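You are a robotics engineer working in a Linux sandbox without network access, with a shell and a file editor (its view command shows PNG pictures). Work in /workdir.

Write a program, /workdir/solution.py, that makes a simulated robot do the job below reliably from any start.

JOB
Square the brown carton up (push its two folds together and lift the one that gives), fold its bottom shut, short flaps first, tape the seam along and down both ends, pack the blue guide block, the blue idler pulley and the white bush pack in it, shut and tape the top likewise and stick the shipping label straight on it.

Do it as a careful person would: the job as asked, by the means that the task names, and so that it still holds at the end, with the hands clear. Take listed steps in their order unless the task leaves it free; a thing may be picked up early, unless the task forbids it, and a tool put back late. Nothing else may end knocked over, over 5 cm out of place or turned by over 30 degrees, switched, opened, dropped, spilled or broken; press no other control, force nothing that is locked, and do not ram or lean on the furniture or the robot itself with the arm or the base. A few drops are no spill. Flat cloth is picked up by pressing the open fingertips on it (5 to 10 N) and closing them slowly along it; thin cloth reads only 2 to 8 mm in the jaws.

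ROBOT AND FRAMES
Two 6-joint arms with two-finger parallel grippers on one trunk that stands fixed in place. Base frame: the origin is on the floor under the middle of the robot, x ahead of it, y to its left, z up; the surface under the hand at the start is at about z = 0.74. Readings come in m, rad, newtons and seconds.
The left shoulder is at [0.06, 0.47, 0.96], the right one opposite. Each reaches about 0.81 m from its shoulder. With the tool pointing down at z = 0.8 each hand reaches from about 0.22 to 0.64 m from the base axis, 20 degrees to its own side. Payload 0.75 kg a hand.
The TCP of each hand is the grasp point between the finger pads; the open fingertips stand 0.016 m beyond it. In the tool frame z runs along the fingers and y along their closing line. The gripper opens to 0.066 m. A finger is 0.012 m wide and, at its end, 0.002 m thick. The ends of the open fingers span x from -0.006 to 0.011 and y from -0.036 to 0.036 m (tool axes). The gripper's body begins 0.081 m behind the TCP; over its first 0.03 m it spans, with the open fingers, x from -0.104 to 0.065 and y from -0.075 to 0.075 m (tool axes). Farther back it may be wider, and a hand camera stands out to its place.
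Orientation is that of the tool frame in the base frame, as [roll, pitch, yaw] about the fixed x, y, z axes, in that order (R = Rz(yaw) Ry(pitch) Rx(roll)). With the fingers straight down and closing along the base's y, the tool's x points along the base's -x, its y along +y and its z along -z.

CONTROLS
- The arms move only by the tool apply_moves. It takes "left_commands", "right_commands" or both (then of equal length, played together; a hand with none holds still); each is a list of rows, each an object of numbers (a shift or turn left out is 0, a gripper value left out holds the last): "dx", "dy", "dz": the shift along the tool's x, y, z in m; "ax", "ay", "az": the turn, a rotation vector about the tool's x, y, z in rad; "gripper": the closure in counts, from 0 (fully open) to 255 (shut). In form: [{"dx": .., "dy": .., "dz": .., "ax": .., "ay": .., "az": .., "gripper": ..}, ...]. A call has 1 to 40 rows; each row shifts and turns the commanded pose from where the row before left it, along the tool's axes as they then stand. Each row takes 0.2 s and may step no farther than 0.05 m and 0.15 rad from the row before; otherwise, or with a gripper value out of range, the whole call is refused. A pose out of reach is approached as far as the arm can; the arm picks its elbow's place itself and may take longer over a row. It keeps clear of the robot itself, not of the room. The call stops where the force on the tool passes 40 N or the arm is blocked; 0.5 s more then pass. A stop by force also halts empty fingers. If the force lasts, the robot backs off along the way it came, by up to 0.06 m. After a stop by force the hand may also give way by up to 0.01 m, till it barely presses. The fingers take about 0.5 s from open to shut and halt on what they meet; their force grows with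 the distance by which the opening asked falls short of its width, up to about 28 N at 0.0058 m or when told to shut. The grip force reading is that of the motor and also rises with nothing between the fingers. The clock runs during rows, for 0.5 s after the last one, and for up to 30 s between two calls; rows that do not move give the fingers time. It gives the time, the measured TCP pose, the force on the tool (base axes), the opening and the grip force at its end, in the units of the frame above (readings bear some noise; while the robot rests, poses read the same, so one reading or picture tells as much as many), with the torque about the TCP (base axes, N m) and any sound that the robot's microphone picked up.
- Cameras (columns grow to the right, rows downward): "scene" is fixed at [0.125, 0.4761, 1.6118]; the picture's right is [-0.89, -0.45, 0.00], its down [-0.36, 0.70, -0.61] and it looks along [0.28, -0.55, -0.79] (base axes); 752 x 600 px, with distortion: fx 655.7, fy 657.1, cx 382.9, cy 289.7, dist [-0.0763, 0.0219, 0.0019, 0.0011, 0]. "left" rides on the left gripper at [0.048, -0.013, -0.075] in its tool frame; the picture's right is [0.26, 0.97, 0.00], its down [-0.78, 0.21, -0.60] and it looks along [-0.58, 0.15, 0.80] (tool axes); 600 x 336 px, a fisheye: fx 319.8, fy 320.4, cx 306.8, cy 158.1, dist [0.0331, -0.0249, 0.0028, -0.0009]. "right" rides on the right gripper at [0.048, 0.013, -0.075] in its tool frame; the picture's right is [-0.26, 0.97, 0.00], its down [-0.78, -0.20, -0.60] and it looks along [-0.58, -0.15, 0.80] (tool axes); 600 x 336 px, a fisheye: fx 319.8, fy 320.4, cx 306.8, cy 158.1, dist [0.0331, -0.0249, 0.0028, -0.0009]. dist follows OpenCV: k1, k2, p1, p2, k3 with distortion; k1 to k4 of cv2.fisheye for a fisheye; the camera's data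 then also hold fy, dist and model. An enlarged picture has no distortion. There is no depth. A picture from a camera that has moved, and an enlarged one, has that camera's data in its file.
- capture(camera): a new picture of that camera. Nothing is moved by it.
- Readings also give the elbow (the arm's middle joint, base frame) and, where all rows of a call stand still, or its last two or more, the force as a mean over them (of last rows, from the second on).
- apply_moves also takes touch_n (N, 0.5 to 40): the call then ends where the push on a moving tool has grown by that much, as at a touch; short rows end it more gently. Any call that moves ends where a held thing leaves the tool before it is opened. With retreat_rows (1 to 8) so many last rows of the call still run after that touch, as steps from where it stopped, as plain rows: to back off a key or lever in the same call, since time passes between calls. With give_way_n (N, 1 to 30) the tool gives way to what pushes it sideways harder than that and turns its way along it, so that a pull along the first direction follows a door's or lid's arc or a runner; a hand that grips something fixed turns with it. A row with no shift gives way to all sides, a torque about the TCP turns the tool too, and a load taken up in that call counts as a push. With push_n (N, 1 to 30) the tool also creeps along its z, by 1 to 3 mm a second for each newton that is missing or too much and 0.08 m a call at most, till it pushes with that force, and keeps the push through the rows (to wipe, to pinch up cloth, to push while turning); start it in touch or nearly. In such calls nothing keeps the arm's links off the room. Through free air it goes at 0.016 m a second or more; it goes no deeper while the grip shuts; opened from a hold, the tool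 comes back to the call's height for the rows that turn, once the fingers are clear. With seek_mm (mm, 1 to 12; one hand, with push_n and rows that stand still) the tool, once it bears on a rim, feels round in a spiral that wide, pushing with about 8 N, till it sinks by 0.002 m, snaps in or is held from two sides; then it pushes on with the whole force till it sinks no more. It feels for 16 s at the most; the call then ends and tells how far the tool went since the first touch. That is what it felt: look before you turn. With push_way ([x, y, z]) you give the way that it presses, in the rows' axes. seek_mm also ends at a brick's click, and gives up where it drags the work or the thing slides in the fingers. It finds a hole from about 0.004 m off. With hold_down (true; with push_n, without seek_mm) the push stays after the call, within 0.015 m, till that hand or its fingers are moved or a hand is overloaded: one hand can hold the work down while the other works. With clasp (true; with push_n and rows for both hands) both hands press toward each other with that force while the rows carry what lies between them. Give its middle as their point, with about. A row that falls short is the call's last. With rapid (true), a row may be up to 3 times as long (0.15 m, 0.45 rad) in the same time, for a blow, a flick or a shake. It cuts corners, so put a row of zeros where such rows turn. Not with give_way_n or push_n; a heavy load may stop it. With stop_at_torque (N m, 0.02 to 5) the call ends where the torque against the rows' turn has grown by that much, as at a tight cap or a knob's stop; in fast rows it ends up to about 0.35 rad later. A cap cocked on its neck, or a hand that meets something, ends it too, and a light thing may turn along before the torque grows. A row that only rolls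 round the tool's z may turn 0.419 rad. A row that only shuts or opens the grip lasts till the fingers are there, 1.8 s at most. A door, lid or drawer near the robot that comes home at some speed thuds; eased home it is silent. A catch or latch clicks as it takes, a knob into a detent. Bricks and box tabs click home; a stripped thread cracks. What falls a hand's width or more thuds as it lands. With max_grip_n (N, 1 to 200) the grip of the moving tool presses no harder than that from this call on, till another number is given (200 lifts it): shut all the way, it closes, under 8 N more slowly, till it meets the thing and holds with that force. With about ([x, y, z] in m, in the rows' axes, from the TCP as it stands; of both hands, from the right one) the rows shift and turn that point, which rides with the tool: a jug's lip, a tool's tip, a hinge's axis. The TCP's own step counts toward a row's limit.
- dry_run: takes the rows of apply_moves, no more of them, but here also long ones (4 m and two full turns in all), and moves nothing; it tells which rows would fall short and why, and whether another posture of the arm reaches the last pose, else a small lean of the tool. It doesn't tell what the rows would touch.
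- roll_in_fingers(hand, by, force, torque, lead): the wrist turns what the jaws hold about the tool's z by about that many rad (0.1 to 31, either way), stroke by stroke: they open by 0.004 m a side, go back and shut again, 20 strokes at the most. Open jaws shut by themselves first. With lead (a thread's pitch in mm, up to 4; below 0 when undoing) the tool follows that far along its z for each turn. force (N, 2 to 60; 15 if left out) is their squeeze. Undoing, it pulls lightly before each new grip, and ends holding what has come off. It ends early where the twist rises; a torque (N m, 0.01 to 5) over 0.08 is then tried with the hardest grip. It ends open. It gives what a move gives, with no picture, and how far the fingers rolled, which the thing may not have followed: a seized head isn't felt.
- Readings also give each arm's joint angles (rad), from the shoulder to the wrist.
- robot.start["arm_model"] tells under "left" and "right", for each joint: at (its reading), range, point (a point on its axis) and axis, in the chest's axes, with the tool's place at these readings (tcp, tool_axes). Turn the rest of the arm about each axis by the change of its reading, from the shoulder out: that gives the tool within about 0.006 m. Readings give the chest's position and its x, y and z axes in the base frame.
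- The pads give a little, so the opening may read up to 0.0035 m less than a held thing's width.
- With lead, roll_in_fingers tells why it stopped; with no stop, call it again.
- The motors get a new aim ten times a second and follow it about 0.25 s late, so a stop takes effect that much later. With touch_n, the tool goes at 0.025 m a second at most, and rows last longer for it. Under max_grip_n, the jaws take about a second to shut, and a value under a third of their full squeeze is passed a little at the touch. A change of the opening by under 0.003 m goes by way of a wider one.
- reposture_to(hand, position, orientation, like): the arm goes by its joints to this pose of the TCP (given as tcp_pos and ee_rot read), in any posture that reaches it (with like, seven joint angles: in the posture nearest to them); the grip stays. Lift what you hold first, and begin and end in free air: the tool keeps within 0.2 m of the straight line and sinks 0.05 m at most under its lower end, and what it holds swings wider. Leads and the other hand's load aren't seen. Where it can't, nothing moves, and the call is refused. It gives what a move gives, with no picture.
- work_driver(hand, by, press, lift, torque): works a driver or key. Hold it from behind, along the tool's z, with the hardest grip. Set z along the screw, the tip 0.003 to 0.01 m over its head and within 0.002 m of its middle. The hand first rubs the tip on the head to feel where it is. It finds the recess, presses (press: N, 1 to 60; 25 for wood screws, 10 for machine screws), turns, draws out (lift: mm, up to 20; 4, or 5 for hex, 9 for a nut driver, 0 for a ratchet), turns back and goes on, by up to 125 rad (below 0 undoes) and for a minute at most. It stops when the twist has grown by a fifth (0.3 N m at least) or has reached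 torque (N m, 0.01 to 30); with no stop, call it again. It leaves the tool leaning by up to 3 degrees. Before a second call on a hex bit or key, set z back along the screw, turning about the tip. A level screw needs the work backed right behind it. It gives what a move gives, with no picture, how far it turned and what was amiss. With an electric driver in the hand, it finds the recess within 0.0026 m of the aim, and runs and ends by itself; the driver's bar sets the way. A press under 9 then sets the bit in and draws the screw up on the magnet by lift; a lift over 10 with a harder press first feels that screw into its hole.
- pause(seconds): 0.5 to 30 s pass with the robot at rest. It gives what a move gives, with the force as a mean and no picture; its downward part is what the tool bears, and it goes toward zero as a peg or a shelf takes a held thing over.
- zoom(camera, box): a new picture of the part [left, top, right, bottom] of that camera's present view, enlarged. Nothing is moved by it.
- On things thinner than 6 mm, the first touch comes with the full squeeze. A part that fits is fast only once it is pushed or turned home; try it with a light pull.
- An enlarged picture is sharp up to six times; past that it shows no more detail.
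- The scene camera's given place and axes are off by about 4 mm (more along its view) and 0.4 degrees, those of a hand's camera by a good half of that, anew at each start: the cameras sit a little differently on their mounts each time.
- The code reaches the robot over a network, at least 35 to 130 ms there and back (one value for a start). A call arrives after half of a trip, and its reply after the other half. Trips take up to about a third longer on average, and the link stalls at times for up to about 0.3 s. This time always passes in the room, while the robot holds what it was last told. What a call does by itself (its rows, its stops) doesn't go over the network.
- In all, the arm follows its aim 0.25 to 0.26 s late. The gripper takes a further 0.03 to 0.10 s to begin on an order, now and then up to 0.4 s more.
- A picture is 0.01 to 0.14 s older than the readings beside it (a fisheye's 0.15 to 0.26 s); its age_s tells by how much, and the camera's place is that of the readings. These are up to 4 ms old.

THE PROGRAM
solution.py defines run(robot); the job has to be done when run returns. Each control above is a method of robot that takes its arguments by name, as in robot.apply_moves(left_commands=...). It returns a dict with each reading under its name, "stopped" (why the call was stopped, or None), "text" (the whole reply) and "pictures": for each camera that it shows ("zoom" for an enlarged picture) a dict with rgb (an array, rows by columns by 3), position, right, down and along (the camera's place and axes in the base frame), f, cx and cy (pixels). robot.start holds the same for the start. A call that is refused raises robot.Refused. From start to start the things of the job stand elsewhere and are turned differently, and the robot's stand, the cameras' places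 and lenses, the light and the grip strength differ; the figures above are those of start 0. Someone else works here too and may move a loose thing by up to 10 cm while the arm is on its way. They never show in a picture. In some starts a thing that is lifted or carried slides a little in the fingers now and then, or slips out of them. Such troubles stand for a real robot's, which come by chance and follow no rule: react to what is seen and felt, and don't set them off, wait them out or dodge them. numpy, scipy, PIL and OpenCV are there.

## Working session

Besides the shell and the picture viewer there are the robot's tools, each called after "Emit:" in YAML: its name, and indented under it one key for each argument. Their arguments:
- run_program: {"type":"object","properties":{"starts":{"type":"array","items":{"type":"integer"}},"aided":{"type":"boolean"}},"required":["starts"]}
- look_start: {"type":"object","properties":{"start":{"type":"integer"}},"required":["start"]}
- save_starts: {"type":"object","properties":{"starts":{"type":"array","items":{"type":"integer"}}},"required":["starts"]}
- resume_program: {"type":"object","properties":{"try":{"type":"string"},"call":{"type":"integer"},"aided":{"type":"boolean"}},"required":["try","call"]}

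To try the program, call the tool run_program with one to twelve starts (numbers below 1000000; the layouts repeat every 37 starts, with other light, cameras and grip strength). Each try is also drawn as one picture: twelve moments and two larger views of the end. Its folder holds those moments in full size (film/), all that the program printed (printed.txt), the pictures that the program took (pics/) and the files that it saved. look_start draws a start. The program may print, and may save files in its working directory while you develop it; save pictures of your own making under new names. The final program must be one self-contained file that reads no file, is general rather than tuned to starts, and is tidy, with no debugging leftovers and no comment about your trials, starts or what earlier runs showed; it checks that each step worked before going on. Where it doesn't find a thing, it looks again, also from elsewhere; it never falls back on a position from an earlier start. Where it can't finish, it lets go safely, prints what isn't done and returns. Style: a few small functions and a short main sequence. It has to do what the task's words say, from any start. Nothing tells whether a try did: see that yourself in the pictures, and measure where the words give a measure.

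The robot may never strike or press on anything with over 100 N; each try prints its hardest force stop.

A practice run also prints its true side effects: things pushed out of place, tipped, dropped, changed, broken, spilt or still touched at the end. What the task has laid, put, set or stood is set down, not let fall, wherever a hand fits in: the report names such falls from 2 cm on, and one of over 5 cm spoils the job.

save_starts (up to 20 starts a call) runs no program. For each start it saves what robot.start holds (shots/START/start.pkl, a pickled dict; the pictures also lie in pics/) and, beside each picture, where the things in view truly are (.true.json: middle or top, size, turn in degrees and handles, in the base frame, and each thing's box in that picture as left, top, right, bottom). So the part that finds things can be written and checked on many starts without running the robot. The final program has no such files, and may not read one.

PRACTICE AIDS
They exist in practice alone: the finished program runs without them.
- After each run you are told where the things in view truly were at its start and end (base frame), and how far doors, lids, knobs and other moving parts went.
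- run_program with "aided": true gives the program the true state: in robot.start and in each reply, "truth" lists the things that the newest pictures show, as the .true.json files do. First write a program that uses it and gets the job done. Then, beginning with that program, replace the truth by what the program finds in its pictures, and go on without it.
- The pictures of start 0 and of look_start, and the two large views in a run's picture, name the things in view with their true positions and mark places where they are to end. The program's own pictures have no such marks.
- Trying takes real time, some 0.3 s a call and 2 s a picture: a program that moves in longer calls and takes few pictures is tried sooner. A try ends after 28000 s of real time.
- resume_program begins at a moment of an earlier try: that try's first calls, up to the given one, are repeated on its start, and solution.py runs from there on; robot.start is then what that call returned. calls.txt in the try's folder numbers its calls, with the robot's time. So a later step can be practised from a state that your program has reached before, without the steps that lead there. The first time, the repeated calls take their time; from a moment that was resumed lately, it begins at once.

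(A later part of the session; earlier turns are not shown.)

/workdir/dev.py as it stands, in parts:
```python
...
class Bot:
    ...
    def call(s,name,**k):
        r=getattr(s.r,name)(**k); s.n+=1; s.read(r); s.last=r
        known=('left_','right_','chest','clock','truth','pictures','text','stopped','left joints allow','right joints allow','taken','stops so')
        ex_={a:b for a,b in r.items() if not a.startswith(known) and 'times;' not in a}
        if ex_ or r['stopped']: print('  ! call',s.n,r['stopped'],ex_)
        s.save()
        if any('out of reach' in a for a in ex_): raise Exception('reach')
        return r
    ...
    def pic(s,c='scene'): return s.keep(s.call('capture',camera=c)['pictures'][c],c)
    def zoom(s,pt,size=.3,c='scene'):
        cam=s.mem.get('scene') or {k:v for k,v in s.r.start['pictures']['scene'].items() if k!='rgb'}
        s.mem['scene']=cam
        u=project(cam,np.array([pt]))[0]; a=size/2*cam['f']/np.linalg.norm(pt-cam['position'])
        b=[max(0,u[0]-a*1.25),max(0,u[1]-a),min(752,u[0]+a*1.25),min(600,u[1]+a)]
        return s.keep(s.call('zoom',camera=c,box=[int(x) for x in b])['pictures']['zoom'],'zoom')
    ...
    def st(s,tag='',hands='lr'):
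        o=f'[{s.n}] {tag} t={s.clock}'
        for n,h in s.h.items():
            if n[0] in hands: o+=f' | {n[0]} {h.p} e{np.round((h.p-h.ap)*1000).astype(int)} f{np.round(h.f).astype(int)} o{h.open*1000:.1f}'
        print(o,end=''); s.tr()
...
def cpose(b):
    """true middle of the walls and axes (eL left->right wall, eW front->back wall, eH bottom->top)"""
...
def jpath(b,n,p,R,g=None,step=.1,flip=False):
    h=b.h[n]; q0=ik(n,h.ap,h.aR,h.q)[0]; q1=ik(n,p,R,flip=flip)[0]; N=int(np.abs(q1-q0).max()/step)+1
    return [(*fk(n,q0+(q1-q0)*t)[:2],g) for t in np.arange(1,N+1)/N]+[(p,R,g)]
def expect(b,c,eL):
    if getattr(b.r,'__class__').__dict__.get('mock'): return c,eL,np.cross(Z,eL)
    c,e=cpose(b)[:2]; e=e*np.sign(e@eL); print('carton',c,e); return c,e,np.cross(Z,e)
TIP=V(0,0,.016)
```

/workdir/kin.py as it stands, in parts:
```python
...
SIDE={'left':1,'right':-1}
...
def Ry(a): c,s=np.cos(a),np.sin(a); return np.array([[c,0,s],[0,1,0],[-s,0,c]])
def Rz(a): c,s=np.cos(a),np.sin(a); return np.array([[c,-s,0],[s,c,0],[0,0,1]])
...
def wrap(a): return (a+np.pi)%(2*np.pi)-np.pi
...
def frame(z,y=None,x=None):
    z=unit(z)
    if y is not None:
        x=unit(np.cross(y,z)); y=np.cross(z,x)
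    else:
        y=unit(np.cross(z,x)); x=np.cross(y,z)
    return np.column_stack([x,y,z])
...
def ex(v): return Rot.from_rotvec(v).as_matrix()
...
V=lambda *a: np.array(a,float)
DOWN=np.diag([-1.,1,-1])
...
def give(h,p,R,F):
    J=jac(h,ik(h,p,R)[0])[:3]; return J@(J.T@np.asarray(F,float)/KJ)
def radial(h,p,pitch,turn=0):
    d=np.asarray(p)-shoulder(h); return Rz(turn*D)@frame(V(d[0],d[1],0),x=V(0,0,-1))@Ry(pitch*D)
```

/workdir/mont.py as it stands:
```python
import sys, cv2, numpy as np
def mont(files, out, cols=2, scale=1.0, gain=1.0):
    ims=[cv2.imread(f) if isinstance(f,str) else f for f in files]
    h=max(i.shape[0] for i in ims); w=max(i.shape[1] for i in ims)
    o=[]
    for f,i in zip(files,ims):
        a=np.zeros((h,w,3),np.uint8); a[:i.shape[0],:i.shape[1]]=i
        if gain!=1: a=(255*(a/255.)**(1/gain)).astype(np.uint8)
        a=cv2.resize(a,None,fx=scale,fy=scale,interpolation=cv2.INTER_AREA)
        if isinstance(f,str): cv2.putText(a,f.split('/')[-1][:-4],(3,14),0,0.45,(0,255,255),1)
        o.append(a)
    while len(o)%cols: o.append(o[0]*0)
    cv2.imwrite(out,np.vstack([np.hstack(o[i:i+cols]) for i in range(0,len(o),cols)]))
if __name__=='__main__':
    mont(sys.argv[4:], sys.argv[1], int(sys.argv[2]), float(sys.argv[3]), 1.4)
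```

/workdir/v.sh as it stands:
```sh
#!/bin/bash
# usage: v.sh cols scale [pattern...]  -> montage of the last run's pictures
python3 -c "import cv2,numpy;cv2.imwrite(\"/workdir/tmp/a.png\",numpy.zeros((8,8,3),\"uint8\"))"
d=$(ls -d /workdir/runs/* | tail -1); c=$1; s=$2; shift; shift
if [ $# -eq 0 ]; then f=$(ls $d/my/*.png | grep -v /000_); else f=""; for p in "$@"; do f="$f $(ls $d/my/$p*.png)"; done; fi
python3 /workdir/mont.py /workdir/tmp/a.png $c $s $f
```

Emit:
resume_program:
  try: "026_start14"
  call: 96
  aided: true

```text
start 14: the program ran to its end; ended at 189 s after 11 calls; force stops 0; side effects: tape gun is still touched; carton back bottom is still touched; picture: runs/027_start14/film.png
truly, at the start (base frame, m): brown carton middle [0.42, -0.065, 0.742], turned -90.0 degrees; blue guide block middle [0.345, 0.125, 0.754], turned -87.0 degrees; brown carton inside top [0.375, -0.065, 0.828], turned -90.0 degrees; blue idler pulley middle [0.286, 0.278, 0.753], turned -169.0 degrees; white bush pack middle [0.446, 0.267, 0.755], turned -21.0 degrees; shipping label middle [0.535, 0.17, 0.815], turned -90.0 degrees; brown carton left bottom flap middle [0.33, -0.03, 0.749], turned to 0.0 degrees (shut 90.0, open 0.0); brown carton front bottom flap middle [0.326, -0.065, 0.742], turned to 0.0 degrees (shut 90.0, open 0.0); brown carton left wall middle [0.42, -0.03, 0.749], turned to 2.0 degrees (shut 90.0, open 0.0); brown carton back bottom flap middle [0.326, -0.235, 0.752], turned to 0.0 degrees (shut 90.0, open 0.0); label feeder middle [0.561, 0.17, 0.777], turned -90.0 degrees; brown carton back wall middle [0.42, -0.235, 0.752], turned to 178.0 degrees (shut 90.0, open 0.0); brown carton left top flap middle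 [0.51, -0.03, 0.749], turned to 0.0 degrees (shut 90.0, open 0.0); brown carton front top flap middle [0.514, -0.065, 0.742], turned to 0.0 degrees (shut 90.0, open 0.0); brown carton back top flap middle [0.514, -0.235, 0.752], turned to 0.0 degrees (shut 90.0, open 0.0)
truly, at the end (base frame, m): brown carton middle [0.377, -0.164, 0.876], turned -23.0 degrees; blue guide block middle [0.345, 0.125, 0.754], turned -87.0 degrees; brown carton inside top [0.412, -0.084, 0.921], turned -23.0 degrees; white bush pack middle [0.446, 0.267, 0.755], turned -21.0 degrees; shipping label middle [0.535, 0.17, 0.815], turned -90.0 degrees; brown carton back bottom flap middle [0.45, -0.008, 0.97], turned to 1.6 degrees (shut 90.0, open 0.0); red tape gun middle [0.598, -0.16, 1.106], turned -33.0 degrees; brown carton back wall middle [0.451, -0.007, 0.876], turned to 91.9 degrees (shut 90.0, open 0.0); brown carton right bottom flap middle [0.488, -0.116, 0.935], turned to 74.2 degrees (shut 90.0, open 0.0); brown carton left bottom flap middle [0.339, -0.055, 0.937], turned to 70.9 degrees (shut 90.0, open 0.0); brown carton right wall middle [0.526, -0.133, 0.876], turned to 88.1 degrees (shut 90.0, open 0.0); brown carton back top flap middle [0.451, -0.008, 0.783], turned to 1.3 degrees (shut 90.0, open 0.0); brown carton front bottom flap middle [0.378, -0.163, 0.97], turned to 1.4 degrees (shut 90.0, open 0.0); brown carton left wall middle [0.302, -0.037, 0.876], turned to 88.1 degrees (shut 90.0, open 0.0); brown carton right top flap middle [0.526, -0.134, 0.787], turned to -0.0 degrees (shut 90.0, open 0.0); label feeder middle [0.561, 0.17, 0.777], turned -90.0 degrees
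truly, parts that move: brown carton left bottom flap turns from 90 (shut) to 0 (open) degrees: 0 at the start, 0 to 71.1 on the way, 70.9 at the end; brown carton front bottom flap turns from 90 (shut) to 0 (open) degrees: 0 at the start, -1.4 to 3 on the way, 1.4 at the end; brown carton left wall turns from 90 (shut) to 0 (open) degrees: 2 at the start, 2 to 89.6 on the way, 88.1 at the end; brown carton back bottom flap turns from 90 (shut) to 0 (open) degrees: 0 at the start, -1.3 to 6.7 on the way, 1.6 at the end; brown carton back wall turns from 90 (shut) to 0 (open) degrees: 178 at the start, 90.4 to 178 on the way, 91.9 at the end; brown carton left top flap turns from 90 (shut) to 0 (open) degrees: 0 at the start, 0 to 0 on the way, 0 at the end; brown carton front top flap turns from 90 (shut) to 0 (open) degrees: 0 at the start, -1 to 2.6 on the way, 2.6 at the end; brown carton back top flap turns from 90 (shut) to 0 (open) degrees: 0 at the start, 0 to 2.4 on the way, 1.3 at the end
carton [ 0.393 -0.107  0.875] [-0.917  0.399  0.   ]
[98]  t=166.6 | l [0.432 0.008 0.995] e[0 5 9] f[0 0 1] o0.0 | r [ 0.346 -0.216  0.995] e[ 2 -1  7] f[0 0 1] o0.0 || C[0.359, -0.185, 0.876] y-24 t90 bb=-1 bt=0 fb=0 ft=-1 lb=71 lw=87 rb=74 rw=87
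  ! call 99 stopped in row 13 (left hand): the arm was blocked (hand on something outside); the commanded pose is now the measured one {}
[99]  t=169.7 | l [ 0.48  -0.005  0.975] e[0 0 0] f[0 1 0] o0.0 | r [ 0.378 -0.163  0.967] e[0 0 0] f[ 1  0 -2] o0.0 || C[0.382, -0.15, 0.876] y-35 t90 bb=6 bt=2 fb=3 ft=0 lb=71 lw=89 rb=74 rw=89
  ! call 101 stopped in row 11 (left hand): the arm was blocked (hand on something outside); the commanded pose is now the measured one {}
[101]  t=172.7 | l [0.479 0.022 0.981] e[0 0 0] f[-2  2  1] o65.8 | r [ 0.383 -0.173  0.962] e[0 0 0] f[-1 -2  0] o0.0 || C[0.38, -0.154, 0.876] y-25 t88 bb=4 bt=1 fb=1 ft=2 lb=71 lw=88 rb=74 rw=88
[102]  t=175.7 | l [0.479 0.021 0.981] e[-1 -1  0] f[-2  2 -1] o66.1 | r [ 0.347 -0.545  0.995] e[-3  5 -5] f[-2  0 -1] o49.9 || C[0.379, -0.158, 0.876] y-24 t88 bb=2 bt=1 fb=1 lb=71 lw=88 rb=74 rw=88
[104] at gun t=179.1 | r [ 0.394 -0.682  0.757] e[3 6 1] f[-7  4 18] o49.3 || C[0.378, -0.162, 0.876] y-23 t89 bb=1 bt=1 fb=1 lb=71 lw=88 rb=74 rw=88
   gun [0.429, -0.642, 0.896] 16.0 3 in tool [-44.  27.  22.] [ 29.   3. -33.]
carton [ 0.41  -0.086  0.875] [-0.921  0.39   0.   ]
[106]  t=188.9 | r [ 0.58  -0.144  1.155] e[-3  4 -9] f[-5 -2 -7] o21.7 || C[0.377, -0.164, 0.876] y-23 t90 bb=1 bt=1 fb=1 lb=70 lw=88 rb=74 rw=88
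   gun [0.597, -0.16, 1.105] -33.0 89 in tool [-46.  19.  23.] [ 30.  -2. -31.]
```

```bash
cd /workdir; ./v.sh 3 .8
```

```text
(no output)
```

View /workdir/tmp/a.png

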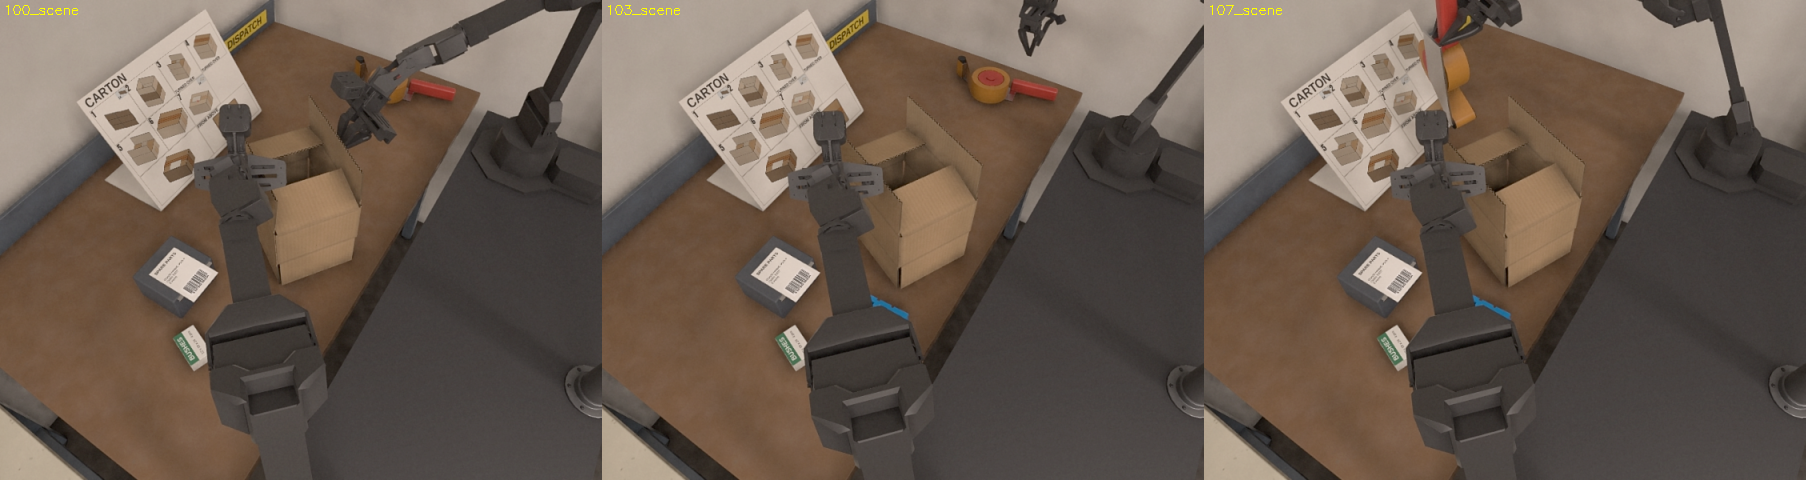

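```bash
cd /workdir
cat > solution.py <<'E'
import sys; sys.path.insert(0,'/workdir')
from dev import *
def run(robot):
    b=Bot(robot,('022_start14',79))
    c,eL,eW,eH=cpose(b)
    H={'left':V(*b.T['left bottom flap']['pivot']),'right':V(*b.T['right bottom flap']['pivot'])}
    def both(a,r=.06,up=0,pitch=60):
        o={}
        for n,s in SIDE.items():
            R=frame(s*eL,x=-Z)@Ry(pitch*D)
            o[n]=(H[n]+r*(Z*np.cos(a*D)+s*eL*np.sin(a*D))+Z*up-R@V(0,0,.016),R,0)
        return o
    def go(*ks,**k): b.go(left=[x['left'] for x in ks],right=[x['right'] for x in ks],**k); sh()
    def sh(): print(b.n,b.clock,[b.T[n+' bottom flap']['now'] for n in SIDE],b.T['left wall']['now'])
    go(both(-25,up=.06),both(-25))
    go(*[both(t) for t in range(0,91,15)],v=.06)
    for w in (0,0,0,5,20):
        go(both(90),both(115),both(140,.066),v=.06)
        if w: b.call('pause',seconds=w); sh()
        go(both(90,up=.04),v=.24)
        b.call('pause',seconds=2); sh()
    b.go(left=[(b.L.ap+(0,.2,.05),)]); b.zoom(c+(0,0,.05),.28)
E
python3 mock.py 022_start14 79
```

```text
mock ok
```

Emit:
resume_program:
  try: "022_start14"
  call: 79
  aided: true

```text
start 14: the program ran to its end; ended at 185 s after 21 calls; force stops 0; side effects: none; picture: runs/028_start14/film.png
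truly, at the start (base frame, m): brown carton middle [0.42, -0.065, 0.742], turned -90.0 degrees; blue guide block middle [0.345, 0.125, 0.754], turned -87.0 degrees; brown carton inside top [0.375, -0.065, 0.828], turned -90.0 degrees; blue idler pulley middle [0.286, 0.278, 0.753], turned -169.0 degrees; white bush pack middle [0.446, 0.267, 0.755], turned -21.0 degrees; shipping label middle [0.535, 0.17, 0.815], turned -90.0 degrees; brown carton left bottom flap middle [0.33, -0.03, 0.749], turned to 0.0 degrees (shut 90.0, open 0.0); brown carton front bottom flap middle [0.326, -0.065, 0.742], turned to 0.0 degrees (shut 90.0, open 0.0); brown carton left wall middle [0.42, -0.03, 0.749], turned to 2.0 degrees (shut 90.0, open 0.0); brown carton back bottom flap middle [0.326, -0.235, 0.752], turned to 0.0 degrees (shut 90.0, open 0.0); label feeder middle [0.561, 0.17, 0.777], turned -90.0 degrees; brown carton back wall middle [0.42, -0.235, 0.752], turned to 178.0 degrees (shut 90.0, open 0.0); brown carton left top flap middle [0.51, -0.03, 0.749], turned to 0.0 degrees (shut 90.0, open 0.0); brown carton front top flap middle [0.514, -0.065, 0.742], turned to 0.0 degrees (shut 90.0, open 0.0); brown carton back top flap middle [0.514, -0.235, 0.752], turned to 0.0 degrees (shut 90.0, open 0.0)
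truly, at the end (base frame, m): brown carton middle [0.305, -0.121, 0.876], turned -98.0 degrees; blue guide block middle [0.345, 0.125, 0.754], turned -87.0 degrees; brown carton inside top [0.391, -0.134, 0.921], turned -98.0 degrees; white bush pack middle [0.446, 0.267, 0.755], turned -21.0 degrees; shipping label middle [0.535, 0.17, 0.815], turned -90.0 degrees; brown carton right bottom flap middle [0.38, -0.216, 0.93], turned to 80.8 degrees (shut 90.0, open 0.0); brown carton right wall middle [0.372, -0.257, 0.876], turned to 87.7 degrees (shut 90.0, open 0.0); brown carton back bottom flap middle [0.477, -0.153, 0.97], turned to -1.4 degrees (shut 90.0, open 0.0); brown carton front bottom flap middle [0.304, -0.121, 0.97], turned to -1.4 degrees (shut 90.0, open 0.0); brown carton back wall middle [0.476, -0.153, 0.876], turned to 92.3 degrees (shut 90.0, open 0.0); brown carton left bottom flap middle [0.4, -0.058, 0.931], turned to 80.2 degrees (shut 90.0, open 0.0); brown carton right top flap middle [0.372, -0.257, 0.787], turned to -0.0 degrees (shut 90.0, open 0.0); brown carton left wall middle [0.408, -0.016, 0.876], turned to 87.7 degrees (shut 90.0, open 0.0); brown carton back top flap middle [0.476, -0.153, 0.783], turned to -0.8 degrees (shut 90.0, open 0.0); brown carton front top flap middle [0.306, -0.121, 0.783], turned to 1.7 degrees (shut 90.0, open 0.0); brown carton left top flap middle [0.408, -0.016, 0.787], turned to -0.0 degrees (shut 90.0, open 0.0)
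truly, parts that move: brown carton left bottom flap turns from 90 (shut) to 0 (open) degrees: 0 at the start, 0 to 132.7 on the way, 80.2 at the end; brown carton front bottom flap turns from 90 (shut) to 0 (open) degrees: 0 at the start, -2.8 to 0.1 on the way, -1.4 at the end; brown carton left wall turns from 90 (shut) to 0 (open) degrees: 2 at the start, 2 to 96.2 on the way, 87.7 at the end; brown carton back bottom flap turns from 90 (shut) to 0 (open) degrees: 0 at the start, -1.6 to 0 on the way, -1.4 at the end; brown carton back wall turns from 90 (shut) to 0 (open) degrees: 178 at the start, 83.8 to 178 on the way, 92.3 at the end; brown carton left top flap turns from 90 (shut) to 0 (open) degrees: 0 at the start, 0 to 0 on the way, -0 at the end; brown carton front top flap turns from 90 (shut) to 0 (open) degrees: 0 at the start, 0 to 3.2 on the way, 1.7 at the end; brown carton back top flap turns from 90 (shut) to 0 (open) degrees: 0 at the start, -0.8 to 1.1 on the way, -0.8 at the end
80 122.1 [0.0, -0.0] 96.2
81 125.7 [79.8, 80.1] 87.5
82 127.8 [130.3, 136.5] 87.7
83 128.8 [67.9, 73.6] 87.9
84 131.4 [67.3, 72.6] 87.9
85 134.0 [129.7, 137.1] 88.1
86 135.0 [71.7, 76.7] 88.0
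87 137.6 [71.0, 75.7] 88.0
88 140.2 [131.2, 136.1] 88.0
89 141.2 [73.9, 78.3] 87.9
90 143.9 [73.4, 77.6] 87.9
91 146.5 [131.8, 135.3] 87.9
92 152.1 [131.8, 135.2] 87.8
93 153.1 [80.4, 82.3] 87.7
94 155.8 [79.1, 80.8] 87.7
95 158.4 [132.7, 134.2] 87.8
96 179.0 [132.6, 133.9] 87.7
97 180.0 [81.4, 82.4] 87.7
98 182.6 [80.2, 80.8] 87.7
```

```bash
cd /workdir; ./v.sh 1 1
```

```text
(no output)
```

View /workdir/tmp/a.png

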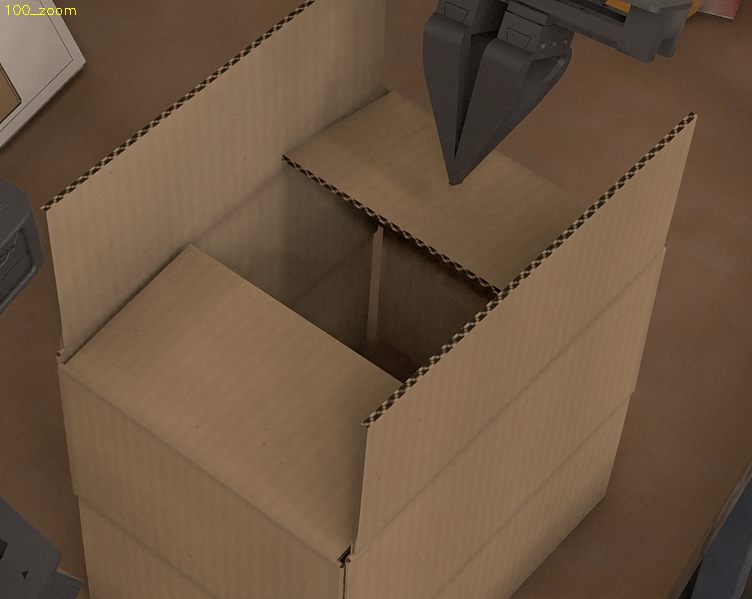

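```bash
cd /workdir
cat > solution.py <<'E'
import sys; sys.path.insert(0,'/workdir')
from dev import *
def run(robot):
    b=Bot(robot,('028_start14',100))
    c,eL,eW,eH=cpose(b)
    p=V(*b.T['front bottom flap']['pivot'])+(0,0,.055); R=frame(-Z,y=-eW)
    b.go(right=[(b.Rr.ap+(0,0,.08),),(p+(0,0,.07),R,.04),(p,None,None,.08),(None,None,0),(None,)])
    ang=wrap(-5*D-np.arctan2(eL[1],eL[0])); c2=V(.37,-.12,c[2])
    b.go(right=[(c+(c2-c)*t+Rz(ang*t)@(p-c),Rz(ang*t)@R) for t in np.linspace(.1,1,10)],v=.1)
    b.go(right=[(None,None,.04),(None,),(b.Rr.ap+(0,0,.08),)]); b.pic()
    c,eL,eW=expect(b,c2,Rz(-8*D)@-X)
    RL=radial('left',c,45,-10)
    def both(a,r=.07,up=0,F=0):
        o={}
        for n,s in SIDE.items():
            R=RL if s>0 else radial(n,c,50,20)
            p=c+Z*.05-s*eW*.086+r*(Z*np.cos(a*D)+s*eW*np.sin(a*D))+Z*up-R@TIP
            o[n]=(p+give(n,p,R,F*(s*eW*np.cos(a*D)-Z*np.sin(a*D))),R,0)
        return o
    def go(*ks,**k): b.go(left=[x['left'] for x in ks],right=[x['right'] for x in ks],**k); b.st()
    b.go(**{n:jpath(b,n,*k) for n,k in both(-35,up=.06).items()})
    go(both(-25))
    for a in range(0,91,15):
        go(both(a,r=.07-a/9000,F=7),v=.04)
        if b.last['stopped']: break
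    b.pic()
E
python3 mock.py 028_start14 100
```

```text
mock ok
```

Emit:
resume_program:
  try: "028_start14"
  call: 100
  aided: true

```text
start 14: the program ran to its end; ended at 209 s after 12 calls; force stops 1, the hardest at 40 N; side effects: carton back bottom is still touched; carton front bottom is still touched; picture: runs/029_start14/film.png
truly, at the start (base frame, m): brown carton middle [0.42, -0.065, 0.742], turned -90.0 degrees; blue guide block middle [0.345, 0.125, 0.754], turned -87.0 degrees; brown carton inside top [0.375, -0.065, 0.828], turned -90.0 degrees; blue idler pulley middle [0.286, 0.278, 0.753], turned -169.0 degrees; white bush pack middle [0.446, 0.267, 0.755], turned -21.0 degrees; shipping label middle [0.535, 0.17, 0.815], turned -90.0 degrees; brown carton left bottom flap middle [0.33, -0.03, 0.749], turned to 0.0 degrees (shut 90.0, open 0.0); brown carton front bottom flap middle [0.326, -0.065, 0.742], turned to 0.0 degrees (shut 90.0, open 0.0); brown carton left wall middle [0.42, -0.03, 0.749], turned to 2.0 degrees (shut 90.0, open 0.0); brown carton back bottom flap middle [0.326, -0.235, 0.752], turned to 0.0 degrees (shut 90.0, open 0.0); label feeder middle [0.561, 0.17, 0.777], turned -90.0 degrees; brown carton back wall middle [0.42, -0.235, 0.752], turned to 178.0 degrees (shut 90.0, open 0.0); brown carton left top flap middle [0.51, -0.03, 0.749], turned to 0.0 degrees (shut 90.0, open 0.0); brown carton front top flap middle [0.514, -0.065, 0.742], turned to 0.0 degrees (shut 90.0, open 0.0); brown carton back top flap middle [0.514, -0.235, 0.752], turned to 0.0 degrees (shut 90.0, open 0.0)
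truly, at the end (base frame, m): brown carton middle [0.389, -0.202, 0.876], turned -22.0 degrees; brown carton inside top [0.421, -0.121, 0.921], turned -22.0 degrees; white bush pack middle [0.446, 0.267, 0.755], turned -21.0 degrees; shipping label middle [0.535, 0.17, 0.815], turned -90.0 degrees; brown carton front bottom flap middle [0.394, -0.19, 0.969], turned to 16.1 degrees (shut 90.0, open 0.0); brown carton back bottom flap middle [0.449, -0.05, 0.969], turned to 15.1 degrees (shut 90.0, open 0.0); brown carton left bottom flap middle [0.347, -0.092, 0.93], turned to 81.1 degrees (shut 90.0, open 0.0); brown carton back wall middle [0.453, -0.04, 0.876], turned to 90.0 degrees (shut 90.0, open 0.0); brown carton right bottom flap middle [0.495, -0.15, 0.929], turned to 81.6 degrees (shut 90.0, open 0.0); brown carton left wall middle [0.308, -0.076, 0.876], turned to 90.1 degrees (shut 90.0, open 0.0); brown carton right wall middle [0.534, -0.165, 0.876], turned to 90.1 degrees (shut 90.0, open 0.0); brown carton front top flap middle [0.39, -0.201, 0.783], turned to 0.7 degrees (shut 90.0, open 0.0); brown carton back top flap middle [0.452, -0.041, 0.783], turned to 1.8 degrees (shut 90.0, open 0.0); brown carton left top flap middle [0.308, -0.076, 0.787], turned to -0.0 degrees (shut 90.0, open 0.0); brown carton right top flap middle [0.534, -0.166, 0.787], turned to -0.0 degrees (shut 90.0, open 0.0); label feeder middle [0.561, 0.17, 0.777], turned -90.0 degrees
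truly, parts that move: brown carton left bottom flap turns from 90 (shut) to 0 (open) degrees: 0 at the start, 0 to 132.7 on the way, 81.1 at the end; brown carton front bottom flap turns from 90 (shut) to 0 (open) degrees: 0 at the start, -2.8 to 17.9 on the way, 16.1 at the end; brown carton left wall turns from 90 (shut) to 0 (open) degrees: 2 at the start, 2 to 96.2 on the way, 90.1 at the end; brown carton back bottom flap turns from 90 (shut) to 0 (open) degrees: 0 at the start, -1.6 to 17.9 on the way, 15.1 at the end; brown carton back wall turns from 90 (shut) to 0 (open) degrees: 178 at the start, 83.8 to 178 on the way, 90 at the end; brown carton left top flap turns from 90 (shut) to 0 (open) degrees: 0 at the start, 0 to 0 on the way, -0 at the end; brown carton front top flap turns from 90 (shut) to 0 (open) degrees: 0 at the start, -0.5 to 3.2 on the way, 0.7 at the end; brown carton back top flap turns from 90 (shut) to 0 (open) degrees: 0 at the start, -0.8 to 1.8 on the way, 1.8 at the end
carton [ 0.371 -0.128  0.875] [-0.993  0.12   0.   ]
[106]  t=201.9 | l [ 0.383 -0.001  1.006] e[1 1 6] f[1 0 1] o0.0 | r [ 0.353 -0.254  1.009] e[-1 -2  8] f[ 0 -1  2] o0.0 || C[0.361, -0.212, 0.876] y-7 t90 bb=-1 bt=1 fb=0 ft=0 lb=80 lw=87 rb=80 rw=87
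[107]  t=203.8 | l [ 0.372 -0.036  1.005] e[10  8 -4] f[-3  7 -1] o0.0 | r [ 0.35  -0.219  1.01 ] e[-2 -4  0] f[-3 -4  0] o0.0 || C[0.361, -0.213, 0.876] y-8 t90 bb=7 bt=1 fb=5 ft=0 lb=80 lw=88 rb=80 rw=88
[108]  t=205.0 | l [ 0.377 -0.047  1.002] e[17 13  1] f[-3 14  4] o0.0 | r [ 0.356 -0.208  1.008] e[  3 -11   4] f[ -6 -10   5] o0.0 || C[0.366, -0.213, 0.876] y-9 t90 bb=15 bt=0 fb=14 ft=0 lb=80 lw=89 rb=81 rw=89
[109]  t=206.2 | l [ 0.397 -0.048  1.001] e[39 25 12] f[-6 23 11] o0.0 | r [ 0.369 -0.204  1.007] e[ 14 -21  13] f[ -9 -19  15] o0.0 || C[0.377, -0.212, 0.876] y-13 t90 bb=16 bt=0 fb=16 ft=1 lb=80 lw=89 rb=81 rw=89
[110]  t=207.4 | l [ 0.415 -0.047  1.   ] e[56 36 26] f[-6 32 16] o0.0 | r [ 0.378 -0.197  1.006] e[ 21 -25  26] f[-11 -26  24] o0.0 || C[0.384, -0.207, 0.876] y-18 t90 bb=17 bt=0 fb=17 ft=1 lb=81 lw=89 rb=81 rw=89
  ! call 111 stopped in row 3 (right hand): the force on the tool passed its limit at 40 N (the readings are from after the stop); the commanded pose is now the measured one {}
[111]  t=208.6 | l [ 0.432 -0.041  0.996] e[0 0 0] f[ 4 -1  0] o0.0 | r [ 0.383 -0.196  1.003] e[0 0 0] f[ 0 -3  2] o0.0 || C[0.389, -0.202, 0.876] y-22 t90 bb=15 bt=1 fb=16 ft=0 lb=81 lw=90 rb=81 rw=90
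```

```bash
cd /workdir; ./v.sh 2 .7
```

```text
(no output)
```

View /workdir/tmp/a.png

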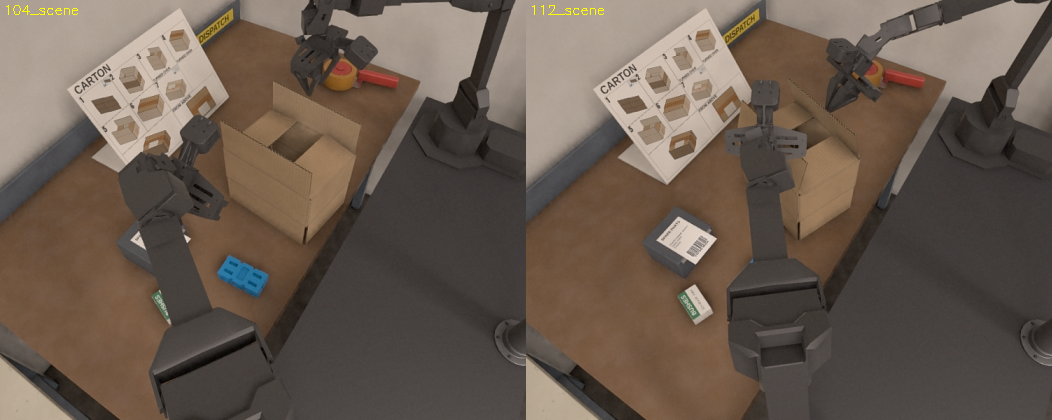

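```bash
cd /workdir
cat > solution.py <<'E'
import sys; sys.path.insert(0,'/workdir')
from dev import *
def run(robot):
    b=Bot(robot,('028_start14',100))
    c,eL,eW,eH=cpose(b)
    H=V(*b.T['back bottom flap']['pivot']); R0=frame(eL,x=-Z)@Ry(40*D); p0=H-eL*.085+Z*.045-R0@TIP
    def roll(a): M=ex(eL*a*D); return (H+M@(p0-H)-Z*.003,M@R0)
    RR=frame(-Z,x=eW)
    A=c+eL*.06-eW*.04; A[2]=.915+.016; B=A-eL*.115
    b.go(left=[(p0-R0[:,2]*.08,R0,.04),(p0,None,None,.06),(None,None,0),(None,)],right=[(b.Rr.ap+(0,0,.05),),(A+(0,0,.09),RR)]); b.st()
    b.go(right=[(A,)],v=.08); b.st()
    for a in (15,30,45): b.go(left=[roll(a)],w=.4); b.st(a,'l')
    b.pic()
    if b.T['back bottom flap']['now']<33:
        b.go(right=[(A+Z*.04,),(B+Z*.04,)],v=.08); b.st()
        b.go(right=[(B,)],v=.05); b.st()
    b.go(left=[roll(60)],w=.4); b.st(a,'l')
    b.go(right=[(b.Rr.ap+(0,-.05,.12),)]);  b.st(a,'l')
    for a in (75,85): b.go(left=[roll(a)],w=.4); b.st(a,'l')
    b.pic(); b.call('pause',seconds=4)
    b.go(left=[roll(65),roll(45),(None,None,.04),(None,)],w=.4); b.go(left=[(b.L.ap-b.L.aR[:,2]*.09,)]); b.st('','l'); b.pic()
E
python3 mock.py 028_start14 100
```

```text
[10]Exception('ik left [ 0.492 -0.048  0.99 ] [ 0.679  1.065  0.     0.288  0.749  1.331 -1.051] 0.605')
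```

```bash
cd /workdir; sed -i 's/Ry(40\*D); p0=H-eL\*.085+Z\*.045/Ry(30*D); p0=H-eL*.085+Z*.04/' solution.py; python3 mock.py 028_start14 100
```

```text
[17]Exception('ik left [ 0.453 -0.05   0.953] [ 0.779  0.619  0.     1.498  1.922  0.521 -3.124] 0.482')
```

Emit:
resume_program:
  try: "028_start14"
  call: 100
  aided: true

```text
start 14: the program crashed; ended at 194 s after 6 calls; force stops 0; side effects: carton back bottom is still touched; carton right bottom is still touched; picture: runs/030_start14/film.png
truly, at the start (base frame, m): brown carton middle [0.42, -0.065, 0.742], turned -90.0 degrees; blue guide block middle [0.345, 0.125, 0.754], turned -87.0 degrees; brown carton inside top [0.375, -0.065, 0.828], turned -90.0 degrees; blue idler pulley middle [0.286, 0.278, 0.753], turned -169.0 degrees; white bush pack middle [0.446, 0.267, 0.755], turned -21.0 degrees; shipping label middle [0.535, 0.17, 0.815], turned -90.0 degrees; brown carton left bottom flap middle [0.33, -0.03, 0.749], turned to 0.0 degrees (shut 90.0, open 0.0); brown carton front bottom flap middle [0.326, -0.065, 0.742], turned to 0.0 degrees (shut 90.0, open 0.0); brown carton left wall middle [0.42, -0.03, 0.749], turned to 2.0 degrees (shut 90.0, open 0.0); brown carton back bottom flap middle [0.326, -0.235, 0.752], turned to 0.0 degrees (shut 90.0, open 0.0); label feeder middle [0.561, 0.17, 0.777], turned -90.0 degrees; brown carton back wall middle [0.42, -0.235, 0.752], turned to 178.0 degrees (shut 90.0, open 0.0); brown carton left top flap middle [0.51, -0.03, 0.749], turned to 0.0 degrees (shut 90.0, open 0.0); brown carton front top flap middle [0.514, -0.065, 0.742], turned to 0.0 degrees (shut 90.0, open 0.0); brown carton back top flap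 middle [0.514, -0.235, 0.752], turned to 0.0 degrees (shut 90.0, open 0.0)
truly, at the end (base frame, m): brown carton middle [0.318, -0.131, 0.876], turned -97.0 degrees; blue guide block middle [0.345, 0.125, 0.754], turned -87.0 degrees; brown carton inside top [0.405, -0.141, 0.921], turned -97.0 degrees; white bush pack middle [0.446, 0.267, 0.755], turned -21.0 degrees; shipping label middle [0.535, 0.17, 0.815], turned -90.0 degrees; brown carton right bottom flap middle [0.397, -0.223, 0.921], turned to 93.4 degrees (shut 90.0, open 0.0); brown carton left bottom flap middle [0.412, -0.066, 0.928], turned to 84.1 degrees (shut 90.0, open 0.0); brown carton front bottom flap middle [0.317, -0.131, 0.97], turned to -1.4 degrees (shut 90.0, open 0.0); brown carton left wall middle [0.419, -0.023, 0.876], turned to 87.7 degrees (shut 90.0, open 0.0); brown carton right wall middle [0.39, -0.265, 0.876], turned to 87.7 degrees (shut 90.0, open 0.0); brown carton back bottom flap middle [0.462, -0.154, 0.959], turned to 41.6 degrees (shut 90.0, open 0.0); brown carton back wall middle [0.49, -0.158, 0.876], turned to 92.3 degrees (shut 90.0, open 0.0); brown carton front top flap middle [0.318, -0.131, 0.783], turned to -0.7 degrees (shut 90.0, open 0.0); brown carton right top flap middle [0.39, -0.265, 0.786], turned to -0.0 degrees (shut 90.0, open 0.0); brown carton left top flap middle [0.419, -0.023, 0.786], turned to -0.0 degrees (shut 90.0, open 0.0); brown carton back top flap middle [0.487, -0.157, 0.783], turned to 4.1 degrees (shut 90.0, open 0.0)
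truly, parts that move: brown carton left bottom flap turns from 90 (shut) to 0 (open) degrees: 0 at the start, 0 to 84.1 on the way, 84.1 at the end; brown carton front bottom flap turns from 90 (shut) to 0 (open) degrees: 0 at the start, -1.4 to 0 on the way, -1.4 at the end; brown carton left wall turns from 90 (shut) to 0 (open) degrees: 2 at the start, 2 to 87.8 on the way, 87.7 at the end; brown carton back bottom flap turns from 90 (shut) to 0 (open) degrees: 0 at the start, -1.4 to 41.6 on the way, 41.6 at the end; brown carton back wall turns from 90 (shut) to 0 (open) degrees: 178 at the start, 92.2 to 178 on the way, 92.3 at the end; brown carton left top flap turns from 90 (shut) to 0 (open) degrees: 0 at the start, 0 to 0 on the way, -0 at the end; brown carton front top flap turns from 90 (shut) to 0 (open) degrees: 0 at the start, -0.7 to 1.7 on the way, -0.7 at the end; brown carton back top flap turns from 90 (shut) to 0 (open) degrees: 0 at the start, -0.8 to 4.1 on the way, 4.1 at the end
[101]  t=188.1 | l [ 0.493 -0.055  0.976] e[2 0 1] f[-6  6  1] o2.6 | r [ 0.34  -0.188  1.023] e[-1 -1  2] f[-3 -2 -1] o0.0 || C[0.311, -0.129, 0.876] y-97 t90 bb=-1 bt=0 fb=-1 ft=1 lb=80 lw=87 rb=80 rw=87
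[102]  t=189.9 | l [ 0.494 -0.055  0.976] e[3 0 1] f[-6  4  1] o2.6 | r [ 0.341 -0.185  0.939] e[1 2 8] f[0 1 2] o0.0 || C[0.312, -0.13, 0.876] y-97 t90 bb=-1 bt=0 fb=-1 ft=1 lb=80 lw=87 rb=92 rw=87
[103] 15 t=191.3 | l [ 0.482 -0.055  0.975] e[ 3 -1  5] f[ 5 -3  7] o2.6 || C[0.315, -0.13, 0.876] y-97 t90 bb=11 bt=2 fb=-1 ft=0 lb=80 lw=87 rb=92 rw=87
[104] 30 t=192.7 | l [ 0.47  -0.055  0.973] e[ 3 -4  7] f[ 2 -1  8] o2.9 || C[0.316, -0.131, 0.876] y-97 t90 bb=24 bt=3 fb=-1 ft=0 lb=80 lw=87 rb=93 rw=87
[105] 45 t=194.1 | l [ 0.457 -0.056  0.966] e[ 0 -6  8] f[ 0 -1  8] o2.6 || C[0.318, -0.131, 0.876] y-97 t90 bb=41 bt=4 fb=-1 ft=0 lb=84 lw=87 rb=93 rw=87
Traceback (most recent call last):
  File "solution.py", line 17, in run
    b.go(left=[roll(60)],w=.4); b.st(a,'l')
    ~~~~^^^^^^^^^^^^^^^^^^^^^^
  File "/workdir/dev.py", line 82, in go
    return s.play(left and s.line('left',*left,v=v,w=w),right and s.line('right',*right,v=v,w=w),**opt)
           ~~~~~~^^^^^^^^^^^^^^^^^^^^^^^^^^^^^^^^^^^^^^^^^^^^^^^^^^^^^^^^^^^^^^^^^^^^^^^^^^^^^^^^^^^^^^
  File "/workdir/dev.py", line 54, in play
    if margin(q2)<.01 or d>.604: raise Exception(f'ik {n} {p} {q2} {d:.3f}')
                                 ^^^^^^^^^^^^^^^^^^^^^^^^^^^^^^^^^^^^^^^^^^^
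Exception: ik left [ 0.453 -0.05   0.953] [ 0.779  0.619  0.     1.498  1.922  0.521 -3.124] 0.482
```

```bash
cd /workdir; ./v.sh 3 .7
```

```text
(no output)
```

View /workdir/tmp/a.png

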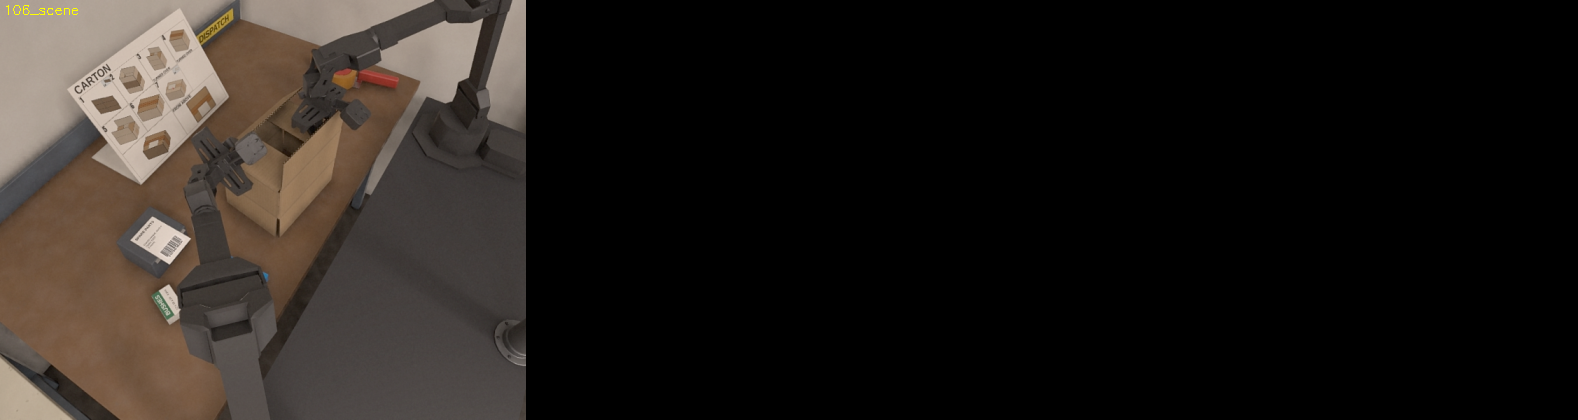

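```bash
cd /workdir
cat > solution.py <<'E'
import sys; sys.path.insert(0,'/workdir')
from dev import *
def run(robot):
    b=Bot(robot,('030_start14',106))
    c,eL,eW,eH=cpose(b)
    H=V(*b.T['back bottom flap']['pivot']); R0=b.L.aR; p0=b.L.ap
    def roll(a): M=ex(eL*a*D); return (H+M@(p0-H),M@R0)
    b.go(left=[roll(10)],right=[(b.Rr.ap+(0,-.03,.12),)]); b.call('pause',seconds=4); b.st('','')
    b.go(left=[roll(-15),(None,None,.04),(None,)],w=.4); b.go(left=[(b.L.ap-b.L.aR[:,2]*.09,),((.35,.2,1.05),radial('left',(.35,.2,1),45))]); b.st('','')
    c,eL,eW,eH=cpose(b)
    p=V(*b.T['front bottom flap']['pivot'])+(0,0,.055); R=frame(-Z,y=-eW)
    b.go(right=[(p+(0,0,.07),R,.04),(p,None,None,.08),(None,None,0),(None,)])
    ang=wrap(-15*D-np.arctan2(eL[1],eL[0])); c2=V(.37,-.12,c[2])
    b.go(right=[(c+(c2-c)*t+Rz(ang*t)@(p-c),Rz(ang*t)@R) for t in np.linspace(.1,1,10)],v=.1)
    b.go(right=[(None,None,.04),(None,),(b.Rr.ap+(0,0,.08),)]); b.pic()
    c,eL,eW=expect(b,c2,Rz(-18*D)@-X)
    RL=radial('left',c,45,-5)
    def both(a,r=.07,up=0,F=0):
        o={}
        for n,s in SIDE.items():
            R=RL if s>0 else radial(n,c,50,20); t=a*D if s<0 else (30+a*2/3)*D
            p=c+Z*.05-s*eW*.086+r*(Z*np.cos(t)+s*eW*np.sin(t))+Z*up-R@TIP
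            o[n]=(p+give(n,p,R,F*(s*eW*np.cos(t)-Z*np.sin(t))),R,0)
        return o
    def go(*ks,**k): b.go(left=[x['left'] for x in ks],right=[x['right'] for x in ks],**k); b.st()
    b.go(**{n:jpath(b,n,*k) for n,k in both(-35,up=.06).items()})
    go(both(-25))
    for a in range(0,91,30):
        go(*[both(t,r=.07-t/6000,F=5) for t in (a-15,a)],v=.04)
        if b.last['stopped'] or np.linalg.norm(b.L.f)>20: return
    b.pic()
    s=c+eL*.06; s[2]=.927; p=s-RL@TIP
    b.go(left=[(b.L.ap+(0,0,.025),),(p+(0,0,.02),RL,.066),(p+give('left',p,RL,-12*Z),)],right=[(b.Rr.ap-.005*Z,)],v=.06); b.st()
    b.go(right=[(b.Rr.ap+(0,-.05,.08),),((.35,-.55,1.),DOWN,.05)]); b.st(); b.pic()
E
python3 mock.py 030_start14 106
```

```text
[8]Exception('ik left [ 0.453 -0.05   0.95 ] [ 0.784  0.622  0.     1.516  1.998  0.522 -3.238] 0.479')
```

```bash
cd /workdir; sed -i 's/roll(10)/roll(4)/' solution.py; python3 mock.py 030_start14 106
```

```text
mock ok
```

Emit:
resume_program:
  try: "030_start14"
  call: 106
  aided: true

```text
start 14: the program ran to its end; ended at 227 s after 12 calls; force stops 0; side effects: carton back bottom is still touched; carton front bottom is still touched; picture: runs/031_start14/film.png
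truly, at the start (base frame, m): brown carton middle [0.42, -0.065, 0.742], turned -90.0 degrees; blue guide block middle [0.345, 0.125, 0.754], turned -87.0 degrees; brown carton inside top [0.375, -0.065, 0.828], turned -90.0 degrees; blue idler pulley middle [0.286, 0.278, 0.753], turned -169.0 degrees; white bush pack middle [0.446, 0.267, 0.755], turned -21.0 degrees; shipping label middle [0.535, 0.17, 0.815], turned -90.0 degrees; brown carton left bottom flap middle [0.33, -0.03, 0.749], turned to 0.0 degrees (shut 90.0, open 0.0); brown carton front bottom flap middle [0.326, -0.065, 0.742], turned to 0.0 degrees (shut 90.0, open 0.0); brown carton left wall middle [0.42, -0.03, 0.749], turned to 2.0 degrees (shut 90.0, open 0.0); brown carton back bottom flap middle [0.326, -0.235, 0.752], turned to 0.0 degrees (shut 90.0, open 0.0); label feeder middle [0.561, 0.17, 0.777], turned -90.0 degrees; brown carton back wall middle [0.42, -0.235, 0.752], turned to 178.0 degrees (shut 90.0, open 0.0); brown carton left top flap middle [0.51, -0.03, 0.749], turned to 0.0 degrees (shut 90.0, open 0.0); brown carton front top flap middle [0.514, -0.065, 0.742], turned to 0.0 degrees (shut 90.0, open 0.0); brown carton back top flap middle [0.514, -0.235, 0.752], turned to 0.0 degrees (shut 90.0, open 0.0)
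truly, at the end (base frame, m): brown carton middle [0.367, -0.194, 0.876], turned -25.0 degrees; blue guide block middle [0.345, 0.125, 0.754], turned -87.0 degrees; blue idler pulley middle [0.286, 0.278, 0.753], turned -169.0 degrees; white bush pack middle [0.446, 0.267, 0.755], turned -21.0 degrees; shipping label middle [0.535, 0.17, 0.815], turned -90.0 degrees; brown carton front bottom flap middle [0.367, -0.193, 0.97], turned to 1.2 degrees (shut 90.0, open 0.0); brown carton back bottom flap middle [0.438, -0.06, 0.964], turned to 29.9 degrees (shut 90.0, open 0.0); brown carton left bottom flap middle [0.335, -0.085, 0.93], turned to 80.9 degrees (shut 90.0, open 0.0); brown carton back wall middle [0.447, -0.04, 0.876], turned to 92.3 degrees (shut 90.0, open 0.0); brown carton right bottom flap middle [0.479, -0.149, 0.924], turned to 88.5 degrees (shut 90.0, open 0.0); brown carton left wall middle [0.297, -0.065, 0.876], turned to 87.7 degrees (shut 90.0, open 0.0); brown carton front top flap middle [0.366, -0.195, 0.783], turned to -1.5 degrees (shut 90.0, open 0.0); brown carton back top flap middle [0.445, -0.044, 0.783], turned to 5.2 degrees (shut 90.0, open 0.0); brown carton left top flap middle [0.297, -0.065, 0.786], turned to -0.0 degrees (shut 90.0, open 0.0); brown carton right top flap middle [0.517, -0.17, 0.786], turned to -0.0 degrees (shut 90.0, open 0.0); label feeder middle [0.561, 0.17, 0.777], turned -90.0 degrees
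truly, parts that move: brown carton left bottom flap turns from 90 (shut) to 0 (open) degrees: 0 at the start, 0 to 85.1 on the way, 80.9 at the end; brown carton front bottom flap turns from 90 (shut) to 0 (open) degrees: 0 at the start, -1.4 to 1.2 on the way, 1.2 at the end; brown carton left wall turns from 90 (shut) to 0 (open) degrees: 2 at the start, 2 to 87.8 on the way, 87.7 at the end; brown carton back bottom flap turns from 90 (shut) to 0 (open) degrees: 0 at the start, -1.4 to 47.2 on the way, 29.9 at the end; brown carton back wall turns from 90 (shut) to 0 (open) degrees: 178 at the start, 92.2 to 178 on the way, 92.3 at the end; brown carton left top flap turns from 90 (shut) to 0 (open) degrees: 0 at the start, 0 to 0 on the way, -0 at the end; brown carton front top flap turns from 90 (shut) to 0 (open) degrees: 0 at the start, -1.5 to 1.7 on the way, -1.5 at the end; brown carton back top flap turns from 90 (shut) to 0 (open) degrees: 0 at the start, -0.8 to 5.2 on the way, 5.2 at the end
[108]  t=200.3 || C[0.32, -0.133, 0.877] y-96 t90 bb=47 bt=4 fb=-1 ft=0 lb=85 lw=87 rb=92 rw=87
[110]  t=205.6 || C[0.318, -0.134, 0.876] y-95 t90 bb=24 bt=1 fb=-1 ft=0 lb=80 lw=87 rb=88 rw=87
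carton [ 0.37  -0.123  0.876] [-0.951  0.31   0.   ]
[116]  t=223.2 | l [ 0.392 -0.043  1.012] e[5 3 6] f[0 0 2] o0.0 | r [ 0.328 -0.242  1.008] e[-3  1  6] f[0 0 1] o0.0 || C[0.344, -0.204, 0.876] y-18 t90 bb=24 bt=1 fb=0 ft=0 lb=80 lw=87 rb=88 rw=87
[117]  t=225.0 | l [ 0.381 -0.063  0.998] e[13  9  4] f[-3 10  4] o0.0 | r [ 0.336 -0.218  1.008] e[-2 -8 -2] f[-4 -8  0] o0.0 || C[0.346, -0.209, 0.876] y-19 t90 bb=27 bt=0 fb=1 ft=1 lb=80 lw=87 rb=88 rw=87
[118]  t=226.8 | l [ 0.415 -0.056  0.996] e[49 27 23] f[ 0 19 14] o0.0 | r [ 0.35  -0.199  0.986] e[  3 -18  -7] f[-10 -18   0] o0.0 || C[0.367, -0.194, 0.876] y-25 t90 bb=29 bt=5 fb=1 ft=-1 lb=80 lw=87 rb=88 rw=87
```

```bash
cd /workdir; ./v.sh 3 .7
```

```text
(no output)
```

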